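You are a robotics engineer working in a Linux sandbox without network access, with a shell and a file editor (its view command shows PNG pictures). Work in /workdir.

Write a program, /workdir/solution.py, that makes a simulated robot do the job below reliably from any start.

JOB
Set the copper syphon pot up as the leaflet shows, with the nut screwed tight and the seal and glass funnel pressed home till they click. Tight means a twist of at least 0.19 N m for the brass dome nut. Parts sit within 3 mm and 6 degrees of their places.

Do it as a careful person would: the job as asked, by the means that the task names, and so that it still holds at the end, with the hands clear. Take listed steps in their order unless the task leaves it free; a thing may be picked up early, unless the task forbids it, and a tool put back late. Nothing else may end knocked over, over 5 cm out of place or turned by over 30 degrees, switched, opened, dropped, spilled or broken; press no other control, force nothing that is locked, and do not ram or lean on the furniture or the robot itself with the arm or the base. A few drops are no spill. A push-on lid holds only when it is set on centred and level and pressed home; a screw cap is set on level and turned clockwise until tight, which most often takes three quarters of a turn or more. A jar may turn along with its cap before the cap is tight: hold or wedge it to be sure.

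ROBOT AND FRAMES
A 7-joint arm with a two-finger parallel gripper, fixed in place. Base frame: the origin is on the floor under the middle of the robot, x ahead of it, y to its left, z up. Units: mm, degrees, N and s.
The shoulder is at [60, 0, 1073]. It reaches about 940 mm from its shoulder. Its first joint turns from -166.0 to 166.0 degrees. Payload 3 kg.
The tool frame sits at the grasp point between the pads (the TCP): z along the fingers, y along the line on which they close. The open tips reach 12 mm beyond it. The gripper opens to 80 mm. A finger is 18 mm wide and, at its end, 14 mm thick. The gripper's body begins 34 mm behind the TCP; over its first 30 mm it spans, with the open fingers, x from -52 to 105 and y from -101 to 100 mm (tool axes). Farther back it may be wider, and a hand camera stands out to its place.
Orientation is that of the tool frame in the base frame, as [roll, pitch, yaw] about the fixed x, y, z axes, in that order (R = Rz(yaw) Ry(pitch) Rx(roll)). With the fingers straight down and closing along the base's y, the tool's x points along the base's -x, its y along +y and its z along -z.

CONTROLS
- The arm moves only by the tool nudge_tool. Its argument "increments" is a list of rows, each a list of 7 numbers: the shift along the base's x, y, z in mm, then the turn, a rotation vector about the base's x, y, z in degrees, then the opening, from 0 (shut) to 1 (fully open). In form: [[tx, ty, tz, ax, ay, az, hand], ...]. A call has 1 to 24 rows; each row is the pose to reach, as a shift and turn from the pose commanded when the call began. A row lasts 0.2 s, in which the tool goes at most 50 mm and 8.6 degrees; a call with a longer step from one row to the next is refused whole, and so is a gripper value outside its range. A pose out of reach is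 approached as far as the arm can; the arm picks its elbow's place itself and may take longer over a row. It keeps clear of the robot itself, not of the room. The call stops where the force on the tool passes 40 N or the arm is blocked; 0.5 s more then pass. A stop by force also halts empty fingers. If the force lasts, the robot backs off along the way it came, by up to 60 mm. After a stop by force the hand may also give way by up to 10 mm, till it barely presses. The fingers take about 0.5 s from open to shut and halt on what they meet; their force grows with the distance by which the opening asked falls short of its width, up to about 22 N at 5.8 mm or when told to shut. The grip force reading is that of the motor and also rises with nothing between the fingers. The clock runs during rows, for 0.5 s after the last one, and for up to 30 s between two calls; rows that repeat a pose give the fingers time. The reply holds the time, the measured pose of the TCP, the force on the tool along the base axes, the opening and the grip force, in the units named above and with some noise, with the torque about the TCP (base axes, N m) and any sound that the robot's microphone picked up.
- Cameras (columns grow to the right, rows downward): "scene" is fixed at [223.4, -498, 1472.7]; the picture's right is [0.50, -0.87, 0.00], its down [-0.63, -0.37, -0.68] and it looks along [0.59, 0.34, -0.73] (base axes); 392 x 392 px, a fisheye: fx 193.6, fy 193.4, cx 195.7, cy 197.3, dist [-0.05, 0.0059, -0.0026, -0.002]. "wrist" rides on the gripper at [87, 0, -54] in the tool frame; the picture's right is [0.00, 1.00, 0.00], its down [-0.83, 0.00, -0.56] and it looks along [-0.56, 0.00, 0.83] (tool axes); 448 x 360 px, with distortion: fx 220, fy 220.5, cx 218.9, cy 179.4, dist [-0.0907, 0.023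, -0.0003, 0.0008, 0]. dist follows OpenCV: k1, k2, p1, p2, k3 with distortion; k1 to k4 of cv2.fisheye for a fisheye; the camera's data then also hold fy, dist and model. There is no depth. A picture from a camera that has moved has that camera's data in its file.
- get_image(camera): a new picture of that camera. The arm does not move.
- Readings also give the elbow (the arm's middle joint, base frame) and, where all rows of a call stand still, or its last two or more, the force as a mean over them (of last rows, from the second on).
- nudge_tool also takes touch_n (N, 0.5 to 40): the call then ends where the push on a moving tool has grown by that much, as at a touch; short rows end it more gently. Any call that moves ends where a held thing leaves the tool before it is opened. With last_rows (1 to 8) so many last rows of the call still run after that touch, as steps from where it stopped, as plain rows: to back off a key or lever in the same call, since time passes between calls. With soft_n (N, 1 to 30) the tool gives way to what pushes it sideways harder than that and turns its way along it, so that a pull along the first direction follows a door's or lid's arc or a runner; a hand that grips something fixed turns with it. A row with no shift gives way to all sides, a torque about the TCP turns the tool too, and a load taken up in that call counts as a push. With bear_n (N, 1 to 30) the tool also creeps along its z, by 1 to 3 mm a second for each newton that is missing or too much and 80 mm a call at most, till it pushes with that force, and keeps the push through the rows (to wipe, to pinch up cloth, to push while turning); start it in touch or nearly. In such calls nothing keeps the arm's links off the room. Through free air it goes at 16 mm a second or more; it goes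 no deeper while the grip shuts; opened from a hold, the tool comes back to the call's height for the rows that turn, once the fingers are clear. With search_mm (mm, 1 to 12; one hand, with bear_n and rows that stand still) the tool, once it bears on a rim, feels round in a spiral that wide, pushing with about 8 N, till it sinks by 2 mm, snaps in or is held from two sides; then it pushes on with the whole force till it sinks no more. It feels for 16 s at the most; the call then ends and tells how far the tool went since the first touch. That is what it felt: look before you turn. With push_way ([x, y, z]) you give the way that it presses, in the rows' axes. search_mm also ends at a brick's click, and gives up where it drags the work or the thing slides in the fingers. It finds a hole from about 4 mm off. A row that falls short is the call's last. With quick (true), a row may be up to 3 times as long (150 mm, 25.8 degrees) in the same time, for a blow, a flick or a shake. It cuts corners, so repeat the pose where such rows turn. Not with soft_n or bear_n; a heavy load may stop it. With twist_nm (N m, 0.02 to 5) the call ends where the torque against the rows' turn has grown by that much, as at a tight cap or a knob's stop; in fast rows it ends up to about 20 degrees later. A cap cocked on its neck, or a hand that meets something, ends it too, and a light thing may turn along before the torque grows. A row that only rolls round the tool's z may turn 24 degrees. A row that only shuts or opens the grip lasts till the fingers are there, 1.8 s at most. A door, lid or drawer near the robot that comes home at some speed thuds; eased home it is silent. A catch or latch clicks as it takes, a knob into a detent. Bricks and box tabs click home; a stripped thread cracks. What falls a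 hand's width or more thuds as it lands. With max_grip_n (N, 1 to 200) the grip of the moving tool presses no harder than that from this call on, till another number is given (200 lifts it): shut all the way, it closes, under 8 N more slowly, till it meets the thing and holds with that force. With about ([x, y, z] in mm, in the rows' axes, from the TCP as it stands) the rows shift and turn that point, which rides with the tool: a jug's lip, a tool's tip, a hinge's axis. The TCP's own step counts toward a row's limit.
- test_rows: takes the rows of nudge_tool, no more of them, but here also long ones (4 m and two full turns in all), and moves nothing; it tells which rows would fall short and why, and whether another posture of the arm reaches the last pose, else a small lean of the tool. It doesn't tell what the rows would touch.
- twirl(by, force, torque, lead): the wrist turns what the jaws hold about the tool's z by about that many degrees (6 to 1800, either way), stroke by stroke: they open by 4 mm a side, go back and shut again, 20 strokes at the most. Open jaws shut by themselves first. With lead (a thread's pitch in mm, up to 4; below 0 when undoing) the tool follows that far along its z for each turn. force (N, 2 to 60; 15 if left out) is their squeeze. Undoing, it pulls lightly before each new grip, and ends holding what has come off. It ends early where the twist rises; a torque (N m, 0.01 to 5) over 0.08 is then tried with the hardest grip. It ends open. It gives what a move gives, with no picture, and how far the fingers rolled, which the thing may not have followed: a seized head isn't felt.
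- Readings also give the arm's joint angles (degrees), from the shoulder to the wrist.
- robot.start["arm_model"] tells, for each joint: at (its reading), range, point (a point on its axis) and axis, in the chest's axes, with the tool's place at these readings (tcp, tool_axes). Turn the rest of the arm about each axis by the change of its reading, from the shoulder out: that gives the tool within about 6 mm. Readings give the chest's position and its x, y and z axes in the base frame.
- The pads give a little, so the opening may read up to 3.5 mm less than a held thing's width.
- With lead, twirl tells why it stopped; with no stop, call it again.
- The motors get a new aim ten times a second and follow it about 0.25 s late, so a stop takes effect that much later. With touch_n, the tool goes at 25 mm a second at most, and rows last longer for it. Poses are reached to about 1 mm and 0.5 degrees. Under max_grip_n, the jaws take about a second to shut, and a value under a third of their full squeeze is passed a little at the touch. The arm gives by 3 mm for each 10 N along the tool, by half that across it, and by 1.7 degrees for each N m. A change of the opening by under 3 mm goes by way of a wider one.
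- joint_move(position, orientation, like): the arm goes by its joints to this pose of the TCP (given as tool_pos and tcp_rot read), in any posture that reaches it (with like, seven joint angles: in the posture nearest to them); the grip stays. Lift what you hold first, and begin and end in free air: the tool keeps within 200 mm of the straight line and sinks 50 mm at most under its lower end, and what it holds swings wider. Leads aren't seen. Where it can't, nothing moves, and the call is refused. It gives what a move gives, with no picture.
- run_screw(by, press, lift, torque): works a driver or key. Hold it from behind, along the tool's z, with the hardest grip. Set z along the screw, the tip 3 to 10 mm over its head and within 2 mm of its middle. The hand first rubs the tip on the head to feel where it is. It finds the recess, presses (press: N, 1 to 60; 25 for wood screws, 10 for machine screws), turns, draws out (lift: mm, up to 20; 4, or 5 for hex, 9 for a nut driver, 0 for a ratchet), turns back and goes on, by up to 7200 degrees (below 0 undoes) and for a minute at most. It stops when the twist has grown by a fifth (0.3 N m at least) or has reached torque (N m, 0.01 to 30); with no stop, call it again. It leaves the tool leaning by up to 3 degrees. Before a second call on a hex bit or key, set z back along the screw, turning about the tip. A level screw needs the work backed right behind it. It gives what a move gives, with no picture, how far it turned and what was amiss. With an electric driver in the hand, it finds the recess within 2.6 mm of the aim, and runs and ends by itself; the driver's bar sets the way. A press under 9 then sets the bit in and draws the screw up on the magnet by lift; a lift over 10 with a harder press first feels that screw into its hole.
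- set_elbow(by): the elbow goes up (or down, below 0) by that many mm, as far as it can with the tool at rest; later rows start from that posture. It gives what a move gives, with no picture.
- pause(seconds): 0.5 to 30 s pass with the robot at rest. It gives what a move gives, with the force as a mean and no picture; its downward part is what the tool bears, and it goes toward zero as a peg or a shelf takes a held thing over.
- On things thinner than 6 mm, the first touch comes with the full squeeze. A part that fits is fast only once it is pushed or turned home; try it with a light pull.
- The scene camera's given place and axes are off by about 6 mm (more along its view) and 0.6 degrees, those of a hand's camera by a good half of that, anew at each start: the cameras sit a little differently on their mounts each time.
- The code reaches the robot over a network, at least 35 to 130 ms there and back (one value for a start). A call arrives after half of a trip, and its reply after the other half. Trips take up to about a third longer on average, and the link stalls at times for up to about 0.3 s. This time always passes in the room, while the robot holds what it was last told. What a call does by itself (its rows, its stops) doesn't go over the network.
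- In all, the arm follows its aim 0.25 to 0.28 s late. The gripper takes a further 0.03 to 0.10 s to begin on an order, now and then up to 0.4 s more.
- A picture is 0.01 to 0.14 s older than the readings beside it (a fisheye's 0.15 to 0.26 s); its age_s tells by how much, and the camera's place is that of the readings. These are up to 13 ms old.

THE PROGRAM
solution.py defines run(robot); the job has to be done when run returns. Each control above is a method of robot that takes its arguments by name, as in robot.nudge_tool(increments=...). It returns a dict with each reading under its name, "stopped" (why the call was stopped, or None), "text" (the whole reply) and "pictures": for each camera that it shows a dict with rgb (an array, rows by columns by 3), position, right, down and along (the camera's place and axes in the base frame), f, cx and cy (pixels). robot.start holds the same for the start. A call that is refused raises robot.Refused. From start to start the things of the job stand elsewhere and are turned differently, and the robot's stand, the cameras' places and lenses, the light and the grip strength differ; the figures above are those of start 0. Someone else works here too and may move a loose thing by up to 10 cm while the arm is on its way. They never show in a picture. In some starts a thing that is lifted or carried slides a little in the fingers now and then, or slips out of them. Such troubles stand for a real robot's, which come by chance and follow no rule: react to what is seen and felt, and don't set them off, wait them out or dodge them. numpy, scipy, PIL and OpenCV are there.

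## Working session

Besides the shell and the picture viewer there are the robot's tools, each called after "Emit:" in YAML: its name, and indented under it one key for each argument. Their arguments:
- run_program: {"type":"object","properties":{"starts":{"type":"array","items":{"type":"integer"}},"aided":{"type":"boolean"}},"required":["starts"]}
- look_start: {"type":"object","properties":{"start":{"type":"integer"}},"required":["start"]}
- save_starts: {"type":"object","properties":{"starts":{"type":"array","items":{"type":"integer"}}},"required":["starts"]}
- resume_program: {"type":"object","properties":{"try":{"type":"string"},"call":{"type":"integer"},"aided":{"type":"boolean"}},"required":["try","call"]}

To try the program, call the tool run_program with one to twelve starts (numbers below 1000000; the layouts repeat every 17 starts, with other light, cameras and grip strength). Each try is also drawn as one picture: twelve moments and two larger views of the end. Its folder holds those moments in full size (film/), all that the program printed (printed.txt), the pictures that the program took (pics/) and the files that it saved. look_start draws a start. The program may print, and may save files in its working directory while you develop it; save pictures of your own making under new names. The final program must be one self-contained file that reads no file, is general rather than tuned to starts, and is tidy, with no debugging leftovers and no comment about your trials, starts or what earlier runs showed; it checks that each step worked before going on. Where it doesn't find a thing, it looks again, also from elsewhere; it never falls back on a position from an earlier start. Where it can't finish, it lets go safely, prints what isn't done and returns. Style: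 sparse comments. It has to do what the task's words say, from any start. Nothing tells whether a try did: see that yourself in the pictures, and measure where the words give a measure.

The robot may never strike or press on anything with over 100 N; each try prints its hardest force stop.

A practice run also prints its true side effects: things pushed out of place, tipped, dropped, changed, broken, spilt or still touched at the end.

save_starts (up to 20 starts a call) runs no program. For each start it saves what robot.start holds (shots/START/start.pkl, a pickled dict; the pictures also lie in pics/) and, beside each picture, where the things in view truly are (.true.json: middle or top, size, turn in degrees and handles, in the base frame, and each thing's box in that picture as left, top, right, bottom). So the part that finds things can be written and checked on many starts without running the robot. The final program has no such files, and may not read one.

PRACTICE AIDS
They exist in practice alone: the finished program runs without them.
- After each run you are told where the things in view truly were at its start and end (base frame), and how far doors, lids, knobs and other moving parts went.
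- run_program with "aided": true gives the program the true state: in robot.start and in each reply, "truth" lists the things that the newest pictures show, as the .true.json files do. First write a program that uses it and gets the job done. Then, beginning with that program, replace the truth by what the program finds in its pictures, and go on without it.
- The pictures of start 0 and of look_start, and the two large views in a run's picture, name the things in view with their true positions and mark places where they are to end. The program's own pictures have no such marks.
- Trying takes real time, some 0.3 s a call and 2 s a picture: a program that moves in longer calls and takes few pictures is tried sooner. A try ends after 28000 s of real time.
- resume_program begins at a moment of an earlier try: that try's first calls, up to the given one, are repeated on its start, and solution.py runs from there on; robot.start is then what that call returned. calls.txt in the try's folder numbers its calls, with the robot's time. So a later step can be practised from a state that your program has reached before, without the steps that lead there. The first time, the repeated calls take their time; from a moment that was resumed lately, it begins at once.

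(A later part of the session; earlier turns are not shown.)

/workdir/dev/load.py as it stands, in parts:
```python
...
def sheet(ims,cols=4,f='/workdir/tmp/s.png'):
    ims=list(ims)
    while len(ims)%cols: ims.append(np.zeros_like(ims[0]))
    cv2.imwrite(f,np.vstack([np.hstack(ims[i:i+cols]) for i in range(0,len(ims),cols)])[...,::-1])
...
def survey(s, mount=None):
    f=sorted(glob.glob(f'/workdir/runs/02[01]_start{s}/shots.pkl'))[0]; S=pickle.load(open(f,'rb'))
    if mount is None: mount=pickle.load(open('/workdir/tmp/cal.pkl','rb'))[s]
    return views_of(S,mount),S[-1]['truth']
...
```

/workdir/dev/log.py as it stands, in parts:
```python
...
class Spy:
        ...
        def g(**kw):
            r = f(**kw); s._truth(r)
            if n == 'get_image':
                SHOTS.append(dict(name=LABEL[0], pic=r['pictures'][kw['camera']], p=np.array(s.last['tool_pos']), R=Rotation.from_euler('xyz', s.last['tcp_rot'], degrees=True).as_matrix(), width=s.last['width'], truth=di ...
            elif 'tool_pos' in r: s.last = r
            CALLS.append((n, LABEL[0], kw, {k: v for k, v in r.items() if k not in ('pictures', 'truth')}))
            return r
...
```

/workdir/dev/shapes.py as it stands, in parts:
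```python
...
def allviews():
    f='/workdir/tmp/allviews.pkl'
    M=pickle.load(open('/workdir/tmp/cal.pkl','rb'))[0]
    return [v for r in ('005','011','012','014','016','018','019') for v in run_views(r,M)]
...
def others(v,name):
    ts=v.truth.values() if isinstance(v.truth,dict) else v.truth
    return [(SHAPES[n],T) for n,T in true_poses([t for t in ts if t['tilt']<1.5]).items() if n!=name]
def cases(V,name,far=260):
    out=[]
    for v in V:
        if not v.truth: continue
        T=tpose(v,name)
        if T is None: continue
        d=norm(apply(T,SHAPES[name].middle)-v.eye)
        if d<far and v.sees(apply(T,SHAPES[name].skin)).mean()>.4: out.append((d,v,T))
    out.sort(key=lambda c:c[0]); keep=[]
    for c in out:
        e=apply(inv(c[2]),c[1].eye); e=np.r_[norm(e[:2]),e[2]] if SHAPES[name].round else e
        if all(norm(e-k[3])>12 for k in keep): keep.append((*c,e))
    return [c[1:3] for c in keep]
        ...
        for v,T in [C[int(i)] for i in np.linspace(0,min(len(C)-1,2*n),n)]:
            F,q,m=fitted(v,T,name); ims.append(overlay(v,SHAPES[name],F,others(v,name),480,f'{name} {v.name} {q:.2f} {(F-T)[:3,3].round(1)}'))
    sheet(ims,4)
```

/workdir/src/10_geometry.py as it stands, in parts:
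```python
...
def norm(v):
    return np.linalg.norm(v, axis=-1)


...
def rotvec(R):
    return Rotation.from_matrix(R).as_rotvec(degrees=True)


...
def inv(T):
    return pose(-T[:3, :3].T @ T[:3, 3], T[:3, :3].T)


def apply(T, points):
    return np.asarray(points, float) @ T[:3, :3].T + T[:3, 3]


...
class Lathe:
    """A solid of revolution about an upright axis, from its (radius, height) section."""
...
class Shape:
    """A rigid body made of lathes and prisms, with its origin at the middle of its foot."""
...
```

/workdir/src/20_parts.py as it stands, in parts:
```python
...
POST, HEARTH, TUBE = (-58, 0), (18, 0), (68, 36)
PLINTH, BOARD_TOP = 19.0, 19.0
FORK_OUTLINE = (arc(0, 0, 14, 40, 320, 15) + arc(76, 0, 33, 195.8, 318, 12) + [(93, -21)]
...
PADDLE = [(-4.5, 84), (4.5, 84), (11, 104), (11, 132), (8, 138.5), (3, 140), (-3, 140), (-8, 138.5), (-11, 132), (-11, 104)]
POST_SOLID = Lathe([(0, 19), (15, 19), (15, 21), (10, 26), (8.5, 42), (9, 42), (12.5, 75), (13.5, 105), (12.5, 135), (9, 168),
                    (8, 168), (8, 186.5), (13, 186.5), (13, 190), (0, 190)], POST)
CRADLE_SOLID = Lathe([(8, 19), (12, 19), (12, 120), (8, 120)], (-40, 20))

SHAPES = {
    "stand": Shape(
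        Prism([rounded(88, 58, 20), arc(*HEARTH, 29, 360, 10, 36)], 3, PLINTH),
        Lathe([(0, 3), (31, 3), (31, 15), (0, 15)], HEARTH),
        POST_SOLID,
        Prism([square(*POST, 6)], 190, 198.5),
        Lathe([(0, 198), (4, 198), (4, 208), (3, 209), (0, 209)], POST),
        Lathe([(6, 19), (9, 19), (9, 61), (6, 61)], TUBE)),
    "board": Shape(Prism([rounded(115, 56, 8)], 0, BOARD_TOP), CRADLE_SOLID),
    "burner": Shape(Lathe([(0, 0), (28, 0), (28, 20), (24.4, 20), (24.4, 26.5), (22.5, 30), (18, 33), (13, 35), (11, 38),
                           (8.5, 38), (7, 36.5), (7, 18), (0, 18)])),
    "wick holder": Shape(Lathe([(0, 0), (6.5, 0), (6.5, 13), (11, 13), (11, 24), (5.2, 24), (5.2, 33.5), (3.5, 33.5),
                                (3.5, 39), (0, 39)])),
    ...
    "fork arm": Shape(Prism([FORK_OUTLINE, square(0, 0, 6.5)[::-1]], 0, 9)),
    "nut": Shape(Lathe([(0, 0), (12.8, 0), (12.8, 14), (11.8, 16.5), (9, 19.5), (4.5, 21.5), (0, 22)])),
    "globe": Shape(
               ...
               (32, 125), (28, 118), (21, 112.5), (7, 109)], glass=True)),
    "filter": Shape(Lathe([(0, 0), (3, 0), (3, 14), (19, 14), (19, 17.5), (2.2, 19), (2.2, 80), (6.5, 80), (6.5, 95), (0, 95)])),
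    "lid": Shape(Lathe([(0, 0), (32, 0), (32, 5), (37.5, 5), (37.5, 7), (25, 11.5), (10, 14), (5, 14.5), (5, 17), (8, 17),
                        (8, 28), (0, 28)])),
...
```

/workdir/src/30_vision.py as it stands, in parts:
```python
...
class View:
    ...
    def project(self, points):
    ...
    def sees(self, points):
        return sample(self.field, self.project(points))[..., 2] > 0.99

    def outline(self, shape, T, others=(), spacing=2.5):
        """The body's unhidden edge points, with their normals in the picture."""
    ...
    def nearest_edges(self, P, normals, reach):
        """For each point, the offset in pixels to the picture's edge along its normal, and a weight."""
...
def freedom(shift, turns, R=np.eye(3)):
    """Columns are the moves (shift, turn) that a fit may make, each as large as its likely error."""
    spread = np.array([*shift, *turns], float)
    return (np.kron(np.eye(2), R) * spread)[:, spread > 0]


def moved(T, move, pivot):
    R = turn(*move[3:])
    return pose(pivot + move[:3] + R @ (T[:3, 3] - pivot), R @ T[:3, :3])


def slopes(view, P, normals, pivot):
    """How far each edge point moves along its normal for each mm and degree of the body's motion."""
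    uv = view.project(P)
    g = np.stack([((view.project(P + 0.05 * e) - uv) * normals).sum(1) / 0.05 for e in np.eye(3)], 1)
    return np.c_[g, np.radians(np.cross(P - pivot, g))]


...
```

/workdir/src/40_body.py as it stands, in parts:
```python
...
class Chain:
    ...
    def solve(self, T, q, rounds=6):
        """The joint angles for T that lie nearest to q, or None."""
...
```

View /workdir/tmp/s.png

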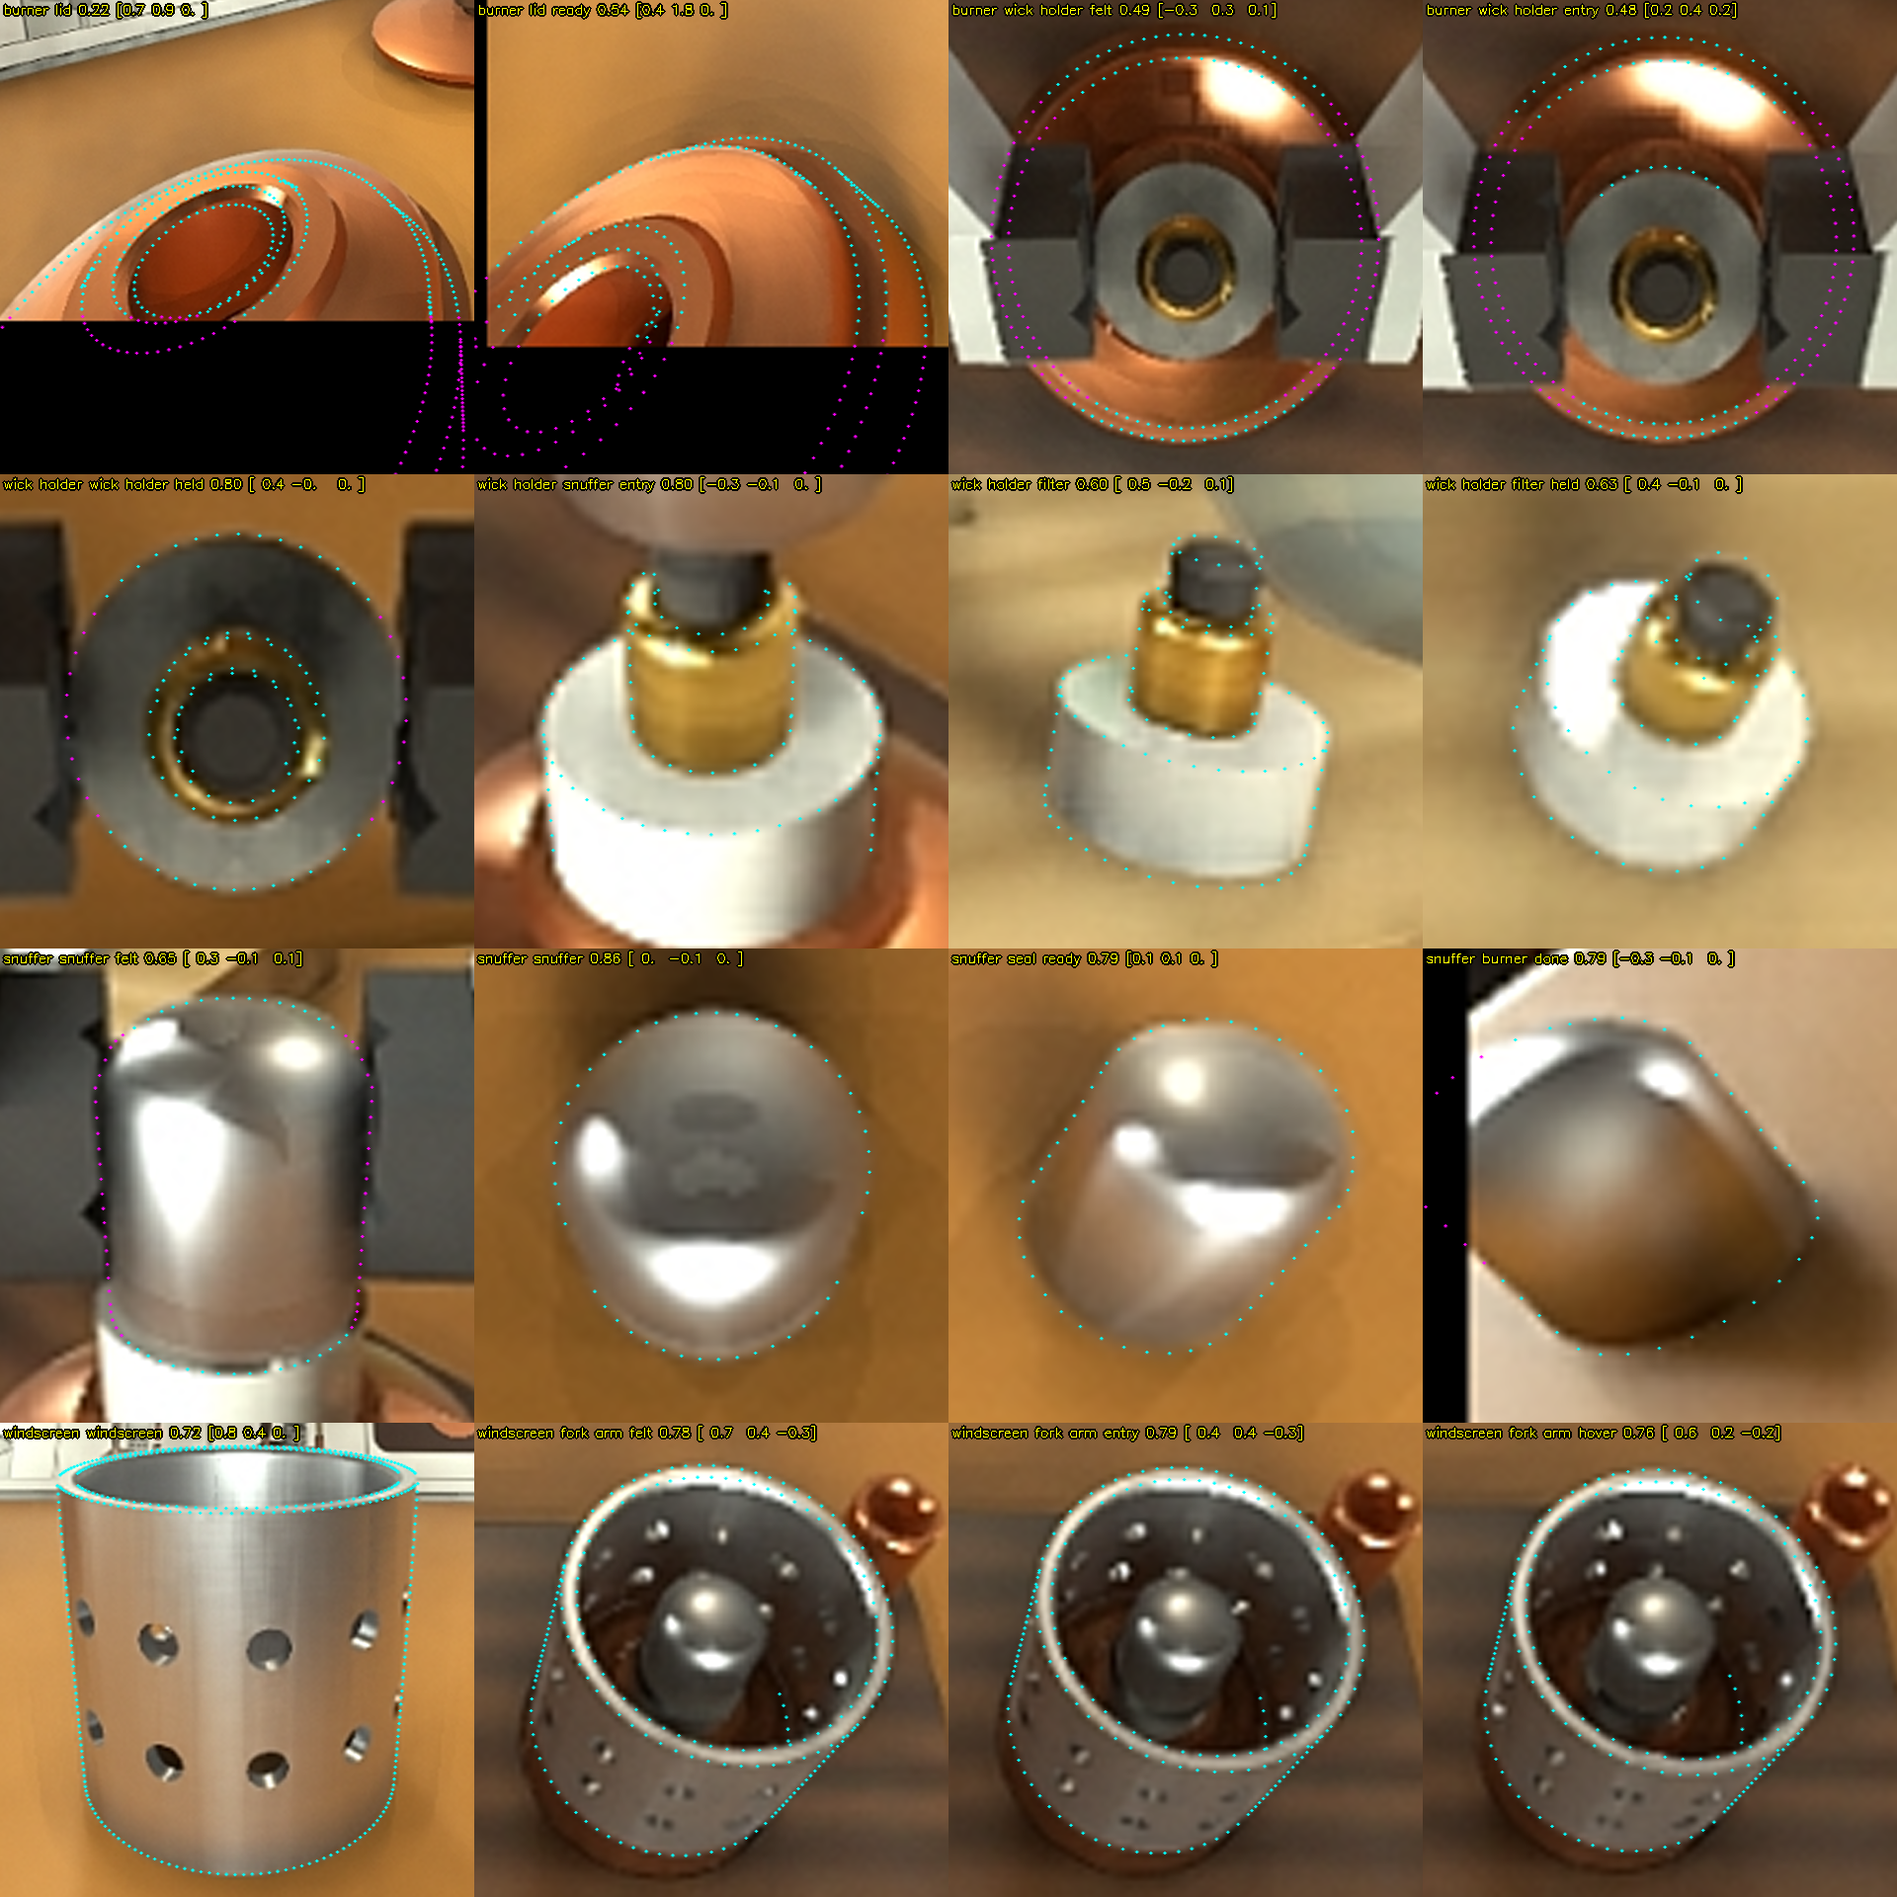

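```bash
cd /workdir; python3 - <<'E'
s=open('src/20_parts.py').read()
i=s.index('    "burner"'); j=s.index('    "wick holder": Shape')
s=s[:i]+'''    "burner": Shape(Lathe([(0, 0), (27, 0), (28, 1.5), (28, 24), (25, 24), (25, 28), (22.5, 31), (18, 33.3), (13, 34), (13, 38),
                           (9, 38), (7.2, 36), (7.2, 18), (0, 18)])),
'''+s[j:]
open('src/20_parts.py','w').write(s)
s=open('dev/shapes.py').read()
s=s.replace("v.sees(apply(T,SHAPES[name].skin)).mean()>.4","v.sees(apply(T,SHAPES[name].skin)).mean()>.4 and (abs(v.project(apply(T,SHAPES[name].skin))-(224,180))<(224,180)).mean()>(.9 if name in('stand','funnel') else .99)")
s=s.replace("others(v,name),480","others(v,name),384").replace("sheet(ims,4)","sheet(ims,5)")
open('dev/shapes.py','w').write(s)
E
python3 dev/shapes.py 5 burner "fork arm" nut globe seal
```

```text
burner 15
fork arm 22
nut 26
globe 15
seal 19
```

View /workdir/tmp/s.png

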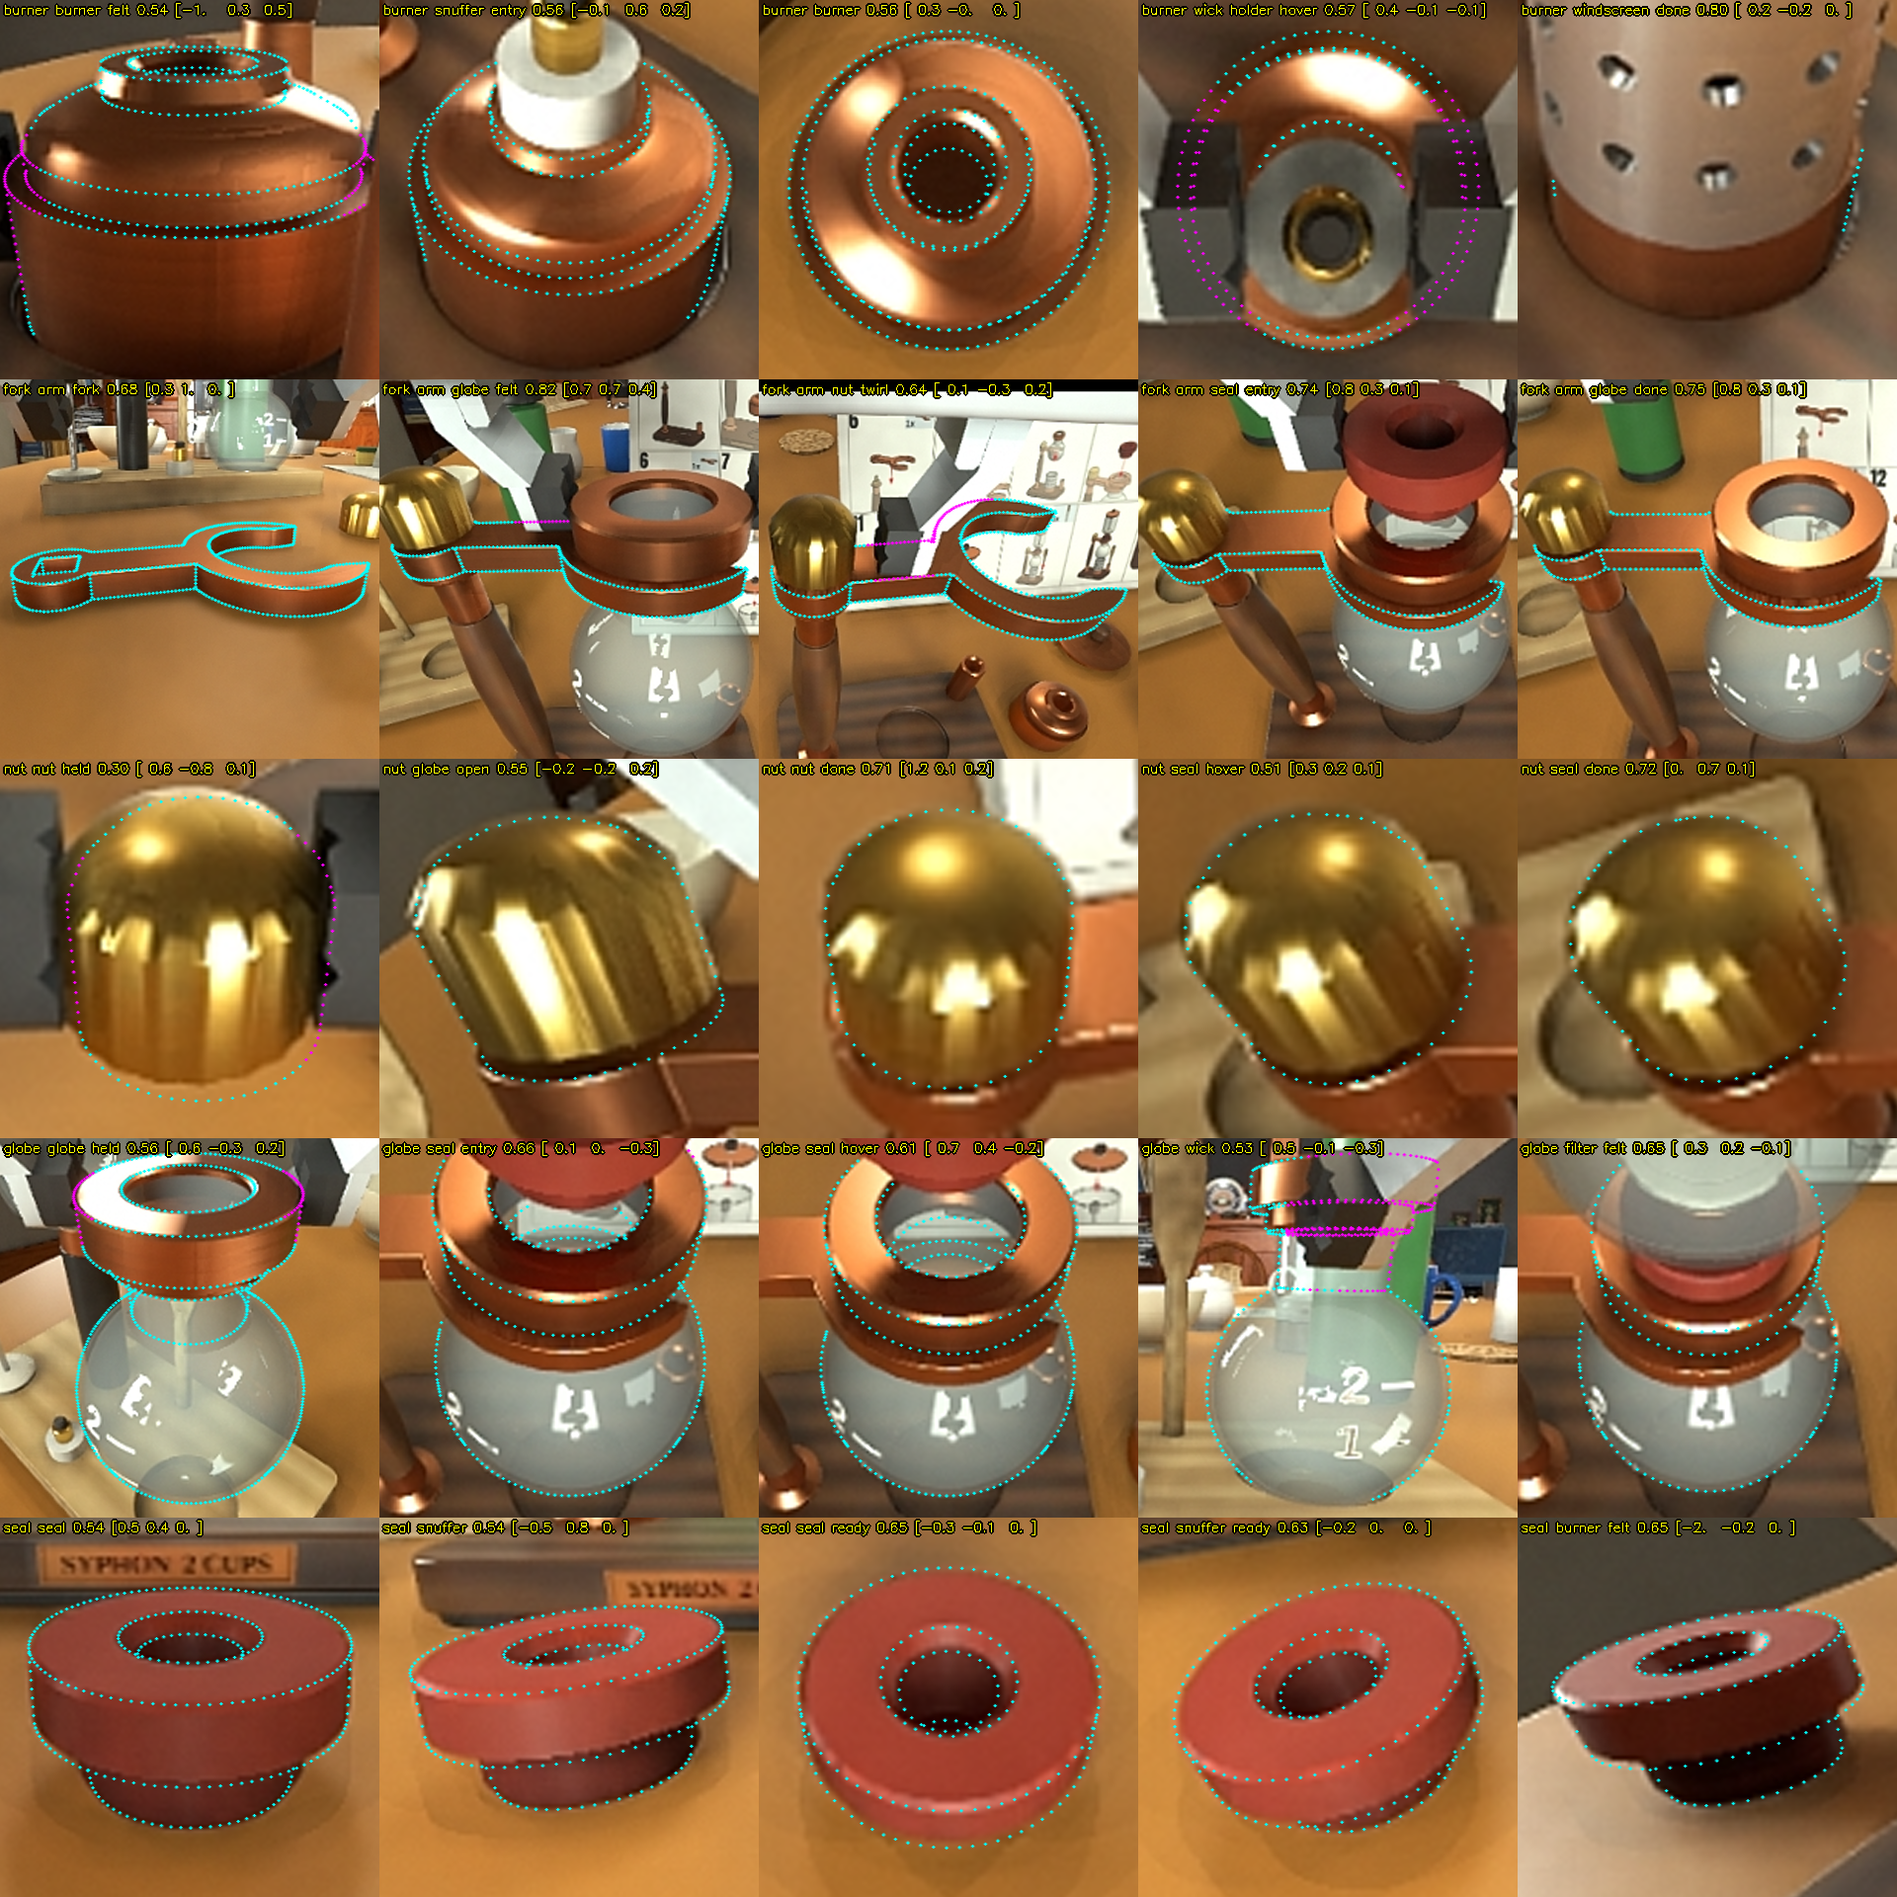

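```bash
cd /workdir; python3 - <<'E'
s=open('src/20_parts.py').read()
s=s.replace("Lathe([(0, 0), (12.8, 0), (12.8, 14), (11.8, 16.5), (9, 19.5), (4.5, 21.5), (0, 22)])","Lathe([(0, 0), (11.5, 0), (12.8, 1.5), (12.8, 14), (11.8, 16.8), (9, 19.8), (4.5, 21.6), (0, 22)])")
s=s.replace("Lathe([(0, 0), (32, 0), (32, 5), (37.5, 5), (37.5, 7), (25, 11.5), (10, 14), (5, 14.5), (5, 17), (8, 17),","Lathe([(0, 0), (32, 0), (32, 7), (37.5, 7), (37.5, 9), (25, 12.5), (10, 15), (5, 15.5), (5, 17), (8, 17),")
s=s.replace("(3, 14), (19, 14), (19, 17.5), (2.2, 19)","(3, 15), (19, 15), (19, 19), (2.2, 20.5)")
s=s.replace("(6.5, 13), (11, 13)","(6.5, 14), (11, 14)")
s=s.replace("PLINTH, BOARD_TOP = 19.0, 19.0","PLINTH, BOARD_TOP = 18.0, 20.0").replace("(31, 15), (0, 15)","(31, 13), (0, 13)").replace("(0, 19), (15, 19)","(0, 18), (15, 18)").replace("(6, 19), (9, 19)","(6, 18), (9, 18)").replace("(8, 19), (12, 19)","(8, 20), (12, 20)")
open('src/20_parts.py','w').write(s)
E
cat > dev/tune.py <<'E'
exec(open('/workdir/dev/shapes.py').read().split("if __name__")[0])
def tune(name,C,sd=.8,reaches=(2.5,2,1.5,1.5)):
    sh=SHAPES[name]; secs=[s.outline.a.copy() if isinstance(s,Lathe) else None for s in sh.solids]; first=[None if s is None else s.copy() for s in secs]
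    ids=[];n=0
    for a in secs:
        if a is None: ids.append(None); continue
        I=-np.ones(a.shape,int)
        for k in range(len(a)):
            for c in (0,1):
                if a[k,c]==0: continue
                same=[j for j in ((k-1),(k+1)%len(a)) if 0<=j<k and a[j,c]==a[k,c]]
                if same: I[k,c]=I[same[0],c]
                else: I[k,c]=n; n+=1
        ids.append(I)
    tot=np.zeros(n); Ts=[T.copy() for v,T in C]; oth=[others(v,name) for v,T in C]
    for reach in reaches:
        H=np.eye(n)/sd**2; b=-tot/sd**2; keep=[]; qs=[]
        for c,(v,T0) in enumerate(C):
            T=Ts[c]; on=abs(T0[2,3]-750)<.1; mv=freedom((.6,.6,0 if on else .3),(0 if on else .4,0 if on else .4,0 if sh.round else .5))
            P,nn=v.outline(sh,T,oth[c]); k=v.sees(P); P,nn=P[k],nn[k]
            if len(P)<5: keep.append(None); continue
            r,w=v.nearest_edges(P,nn,reach); qs.append((np.minimum(1,2*w)*np.exp(-r**2)).mean()); w=.3*w/(1+(r/(reach/2))**2); ce=apply(T,sh.middle); S=slopes(v,P,nn,ce); Jp=S@mv; g=S[:,:3]@T[:3,:3]; L=apply(inv(T),P)
            Js=np.zeros((len(P),n+1))
            for s,a,I in zip(sh.solids,secs,ids):
                if a is None: continue
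                d=L-s.at; rr=np.hypot(d[:,0],d[:,1]); rz=np.c_[rr,d[:,2]]; gr=(g[:,:2]*d[:,:2]).sum(1)/(rr+1e-9); D=np.roll(a,-1,0)-a
                f=np.clip(((rz[:,None]-a)*D).sum(2)/(D*D).sum(1),0,1); dist=norm(rz[:,None]-a-f[...,None]*D); kk=dist.argmin(1); i=np.arange(len(P)); ok=dist[i,kk]<1e-3; f=f[i,kk]
                for vv,ww in ((kk,1-f),((kk+1)%len(a),f)):
                    np.add.at(Js,(i,I[vv,0]),ok*ww*gr); np.add.at(Js,(i,I[vv,1]),ok*ww*g[:,2])
            Js=Js[:,:n]; gone=np.linalg.pinv(mv)@np.r_[ce-apply(T0,sh.middle),rotvec(T[:3,:3]@T0[:3,:3].T)]
            A=(Jp.T*w)@Jp+np.eye(mv.shape[1]); B=(Jp.T*w)@Js; bp=(Jp.T*w)@r-gone
            H+=(Js.T*w)@Js-B.T@np.linalg.solve(A,B); b+=(Js.T*w)@r-B.T@np.linalg.solve(A,bp); keep.append((A,B,bp,mv,ce))
        x=np.linalg.solve(H,b); tot+=x
        for c,k in enumerate(keep):
            if k: Ts[c]=moved(Ts[c],k[3]@np.linalg.solve(k[0],k[2]-k[1]@x),k[4])
        for a,I in zip(secs,ids):
            if a is not None: a+=np.r_[x,0][I]
        sh=Shape(*[s if a is None else Lathe([tuple(p) for p in a],s.at[:2],s.glass) for s,a in zip(sh.solids,secs)])
    d=np.array([T[:3,3]-T0[:3,3] for T,(v,T0) in zip(Ts,C)])
    print(name,len(C),'q',np.mean(qs).round(2),'pose',d.mean(0),d.std(0))
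    for a in secs:
        if a is not None: print('   ',[(round(float(r),1),round(float(z),1)) for r,z in a])
if __name__=='__main__':
    V=allviews(); far=[v for s in (1,3,5,8,11,13,16) for v in survey(s)[0][1::2]]
    for name in sys.argv[1:]: tune(name,cases(V,name,400 if name in('stand','board','funnel') else 260)[:30]+cases(far,name,480))
E
python3 dev/tune.py burner "wick holder" snuffer windscreen nut globe seal funnel filter lid stirrer stand board; python3 dev/shapes.py 5 stand funnel filter lid stirrer
```

```text
burner 22 q 0.62 pose [ 0.13 -0.08  0.02] [0.24 0.31 0.05]
    [(0.0, 0.0), (26.7, 0.0), (28.0, 1.2), (28.0, 24.1), (24.4, 24.1), (24.4, 28.9), (23.6, 31.6), (18.2, 33.8), (13.2, 34.7), (13.2, 38.3), (8.6, 38.3), (8.1, 36.0), (8.1, 18.1), (0.0, 18.1)]
wick holder 25 q 0.71 pose [ 0.06 -0.14 -0.  ] [0.19 0.17 0.04]
    [(0.0, 0.0), (6.5, 0.0), (6.5, 14.1), (11.0, 14.1), (11.0, 24.2), (5.4, 24.2), (5.4, 33.7), (3.7, 33.7), (3.7, 38.4), (0.0, 38.4)]
snuffer 23 q 0.61 pose [ 0.09 -0.04 -0.  ] [0.14 0.1  0.01]
    [(0.0, 0.0), (9.9, 0.0), (9.9, 18.0), (8.7, 20.1), (6.8, 22.1), (3.0, 22.8), (0.0, 23.0)]
windscreen 14 q 0.68 pose [-0.03  0.1   0.  ] [0.16 0.2  0.04]
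    [(25.4, 0.0), (28.0, 0.0), (28.0, 54.1), (25.4, 54.1)]
nut 37 q 0.65 pose [ 0.07 -0.01  0.  ] [0.18 0.13 0.04]
    [(0.0, 0.0), (10.7, 0.0), (13.0, 2.4), (13.0, 14.5), (12.1, 16.9), (9.3, 20.2), (4.6, 22.0), (0.0, 22.0)]
globe 20 q 0.68 pose [ 0.16 -0.13 -0.01] [0.38 0.22 0.12]
    [(0.0, 0.0), (10.4, 0.4), (17.3, 3.0), (23.8, 6.7), (29.6, 11.2), (33.7, 17.8), (37.1, 24.4), (39.2, 31.6), (39.7, 38.9), (39.0, 46.2), (37.0, 53.4), (33.6, 60.0), (29.1, 65.8), (23.8, 70.9), (17.5, 74.1), (18.3, 92.8), (0.0, 92.8)]
    [(16.9, 93.6), (22.2, 93.6), (22.2, 100.6), (27.8, 100.6), (27.8, 112.0), (16.7, 112.0)]
seal 32 q 0.67 pose [-0.09 -0.12 -0.  ] [0.25 0.16 0.04]
    [(7.6, 0.0), (13.7, 0.0), (16.0, 11.0), (20.7, 11.0), (20.7, 20.2), (9.6, 20.2), (7.6, 17.8)]
funnel 16 q 0.52 pose [0.09 0.06 0.03] [0.35 0.29 0.07]
    [(0.0, 0.0), (6.7, 0.0), (6.7, 98.3), (0.0, 98.3)]
    [(7.3, 98.3), (12.8, 98.3), (12.8, 107.0), (7.3, 107.0)]
    [(6.7, 106.6), (12.0, 106.6), (22.0, 109.8), (30.1, 116.1), (33.3, 123.8), (35.9, 135.3), (35.9, 210.6), (33.6, 210.6), (33.6, 134.0), (32.8, 125.5), (27.3, 118.6), (20.7, 113.1), (6.7, 109.3)]
filter 10 q 0.68 pose [0.05 0.15 0.03] [0.19 0.29 0.05]
    [(0.0, 0.0), (3.0, 0.0), (3.0, 16.3), (18.7, 16.3), (18.7, 19.0), (2.4, 21.0), (2.4, 80.8), (6.7, 80.8), (6.7, 94.3), (0.0, 94.3)]
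lid 10 q 0.76 pose [0.07 0.09 0.02] [0.24 0.17 0.07]
    [(0.0, 0.0), (30.6, 0.0), (30.6, 7.3), (37.4, 7.3), (37.4, 9.8), (25.2, 13.1), (10.0, 15.0), (4.8, 16.0), (4.8, 17.6), (8.4, 17.6), (8.4, 27.0), (0.0, 27.0)]
stand 62
funnel 13
filter 10
lid 8
stirrer 14Traceback (most recent call last):
  File "/workdir/dev/tune.py", line 45, in <module>
    for name in sys.argv[1:]: tune(name,cases(V,name,400 if name in('stand','board','funnel') else 260)[:30]+cases(far,name,480))
                              ~~~~^^^^^^^^^^^^^^^^^^^^^^^^^^^^^^^^^^^^^^^^^^^^^^^^^^^^^^^^^^^^^^^^^^^^^^^^^^^^^^^^^^^^^^^^^^^^^^^
  File "/workdir/dev/tune.py", line 15, in tune
    tot=np.zeros(n); Ts=[T.copy() for v,T in C]; oth=[others(v,name) for v,T in C]
                                                      ~~~~~~^^^^^^^^
  File "<string>", line 15, in others
KeyError: 'tilt'
Traceback (most recent call last):
  File "/workdir/dev/shapes.py", line 37, in <module>
    F,q,m=fitted(v,T,name); ims.append(overlay(v,SHAPES[name],F,others(v,name),384,f'{name} {v.name} {q:.2f} {(F-T)[:3,3].round(1)}'))
          ~~~~~~^^^^^^^^^^
  File "/workdir/dev/shapes.py", line 31, in fitted
    return refine(sh,T,[v],freedom((1,1,0 if on else .4),(0 if on else .5,0 if on else .5,0 if sh.round else 1)),others(v,name))
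                                                                                                                 ~~~~~~^^^^^^^^
  File "/workdir/dev/shapes.py", line 15, in others
    return [(SHAPES[n],T) for n,T in true_poses([t for t in ts if t['tilt']<1.5]).items() if n!=name]
                                                                  ~^^^^^^^^
KeyError: 'tilt'
```

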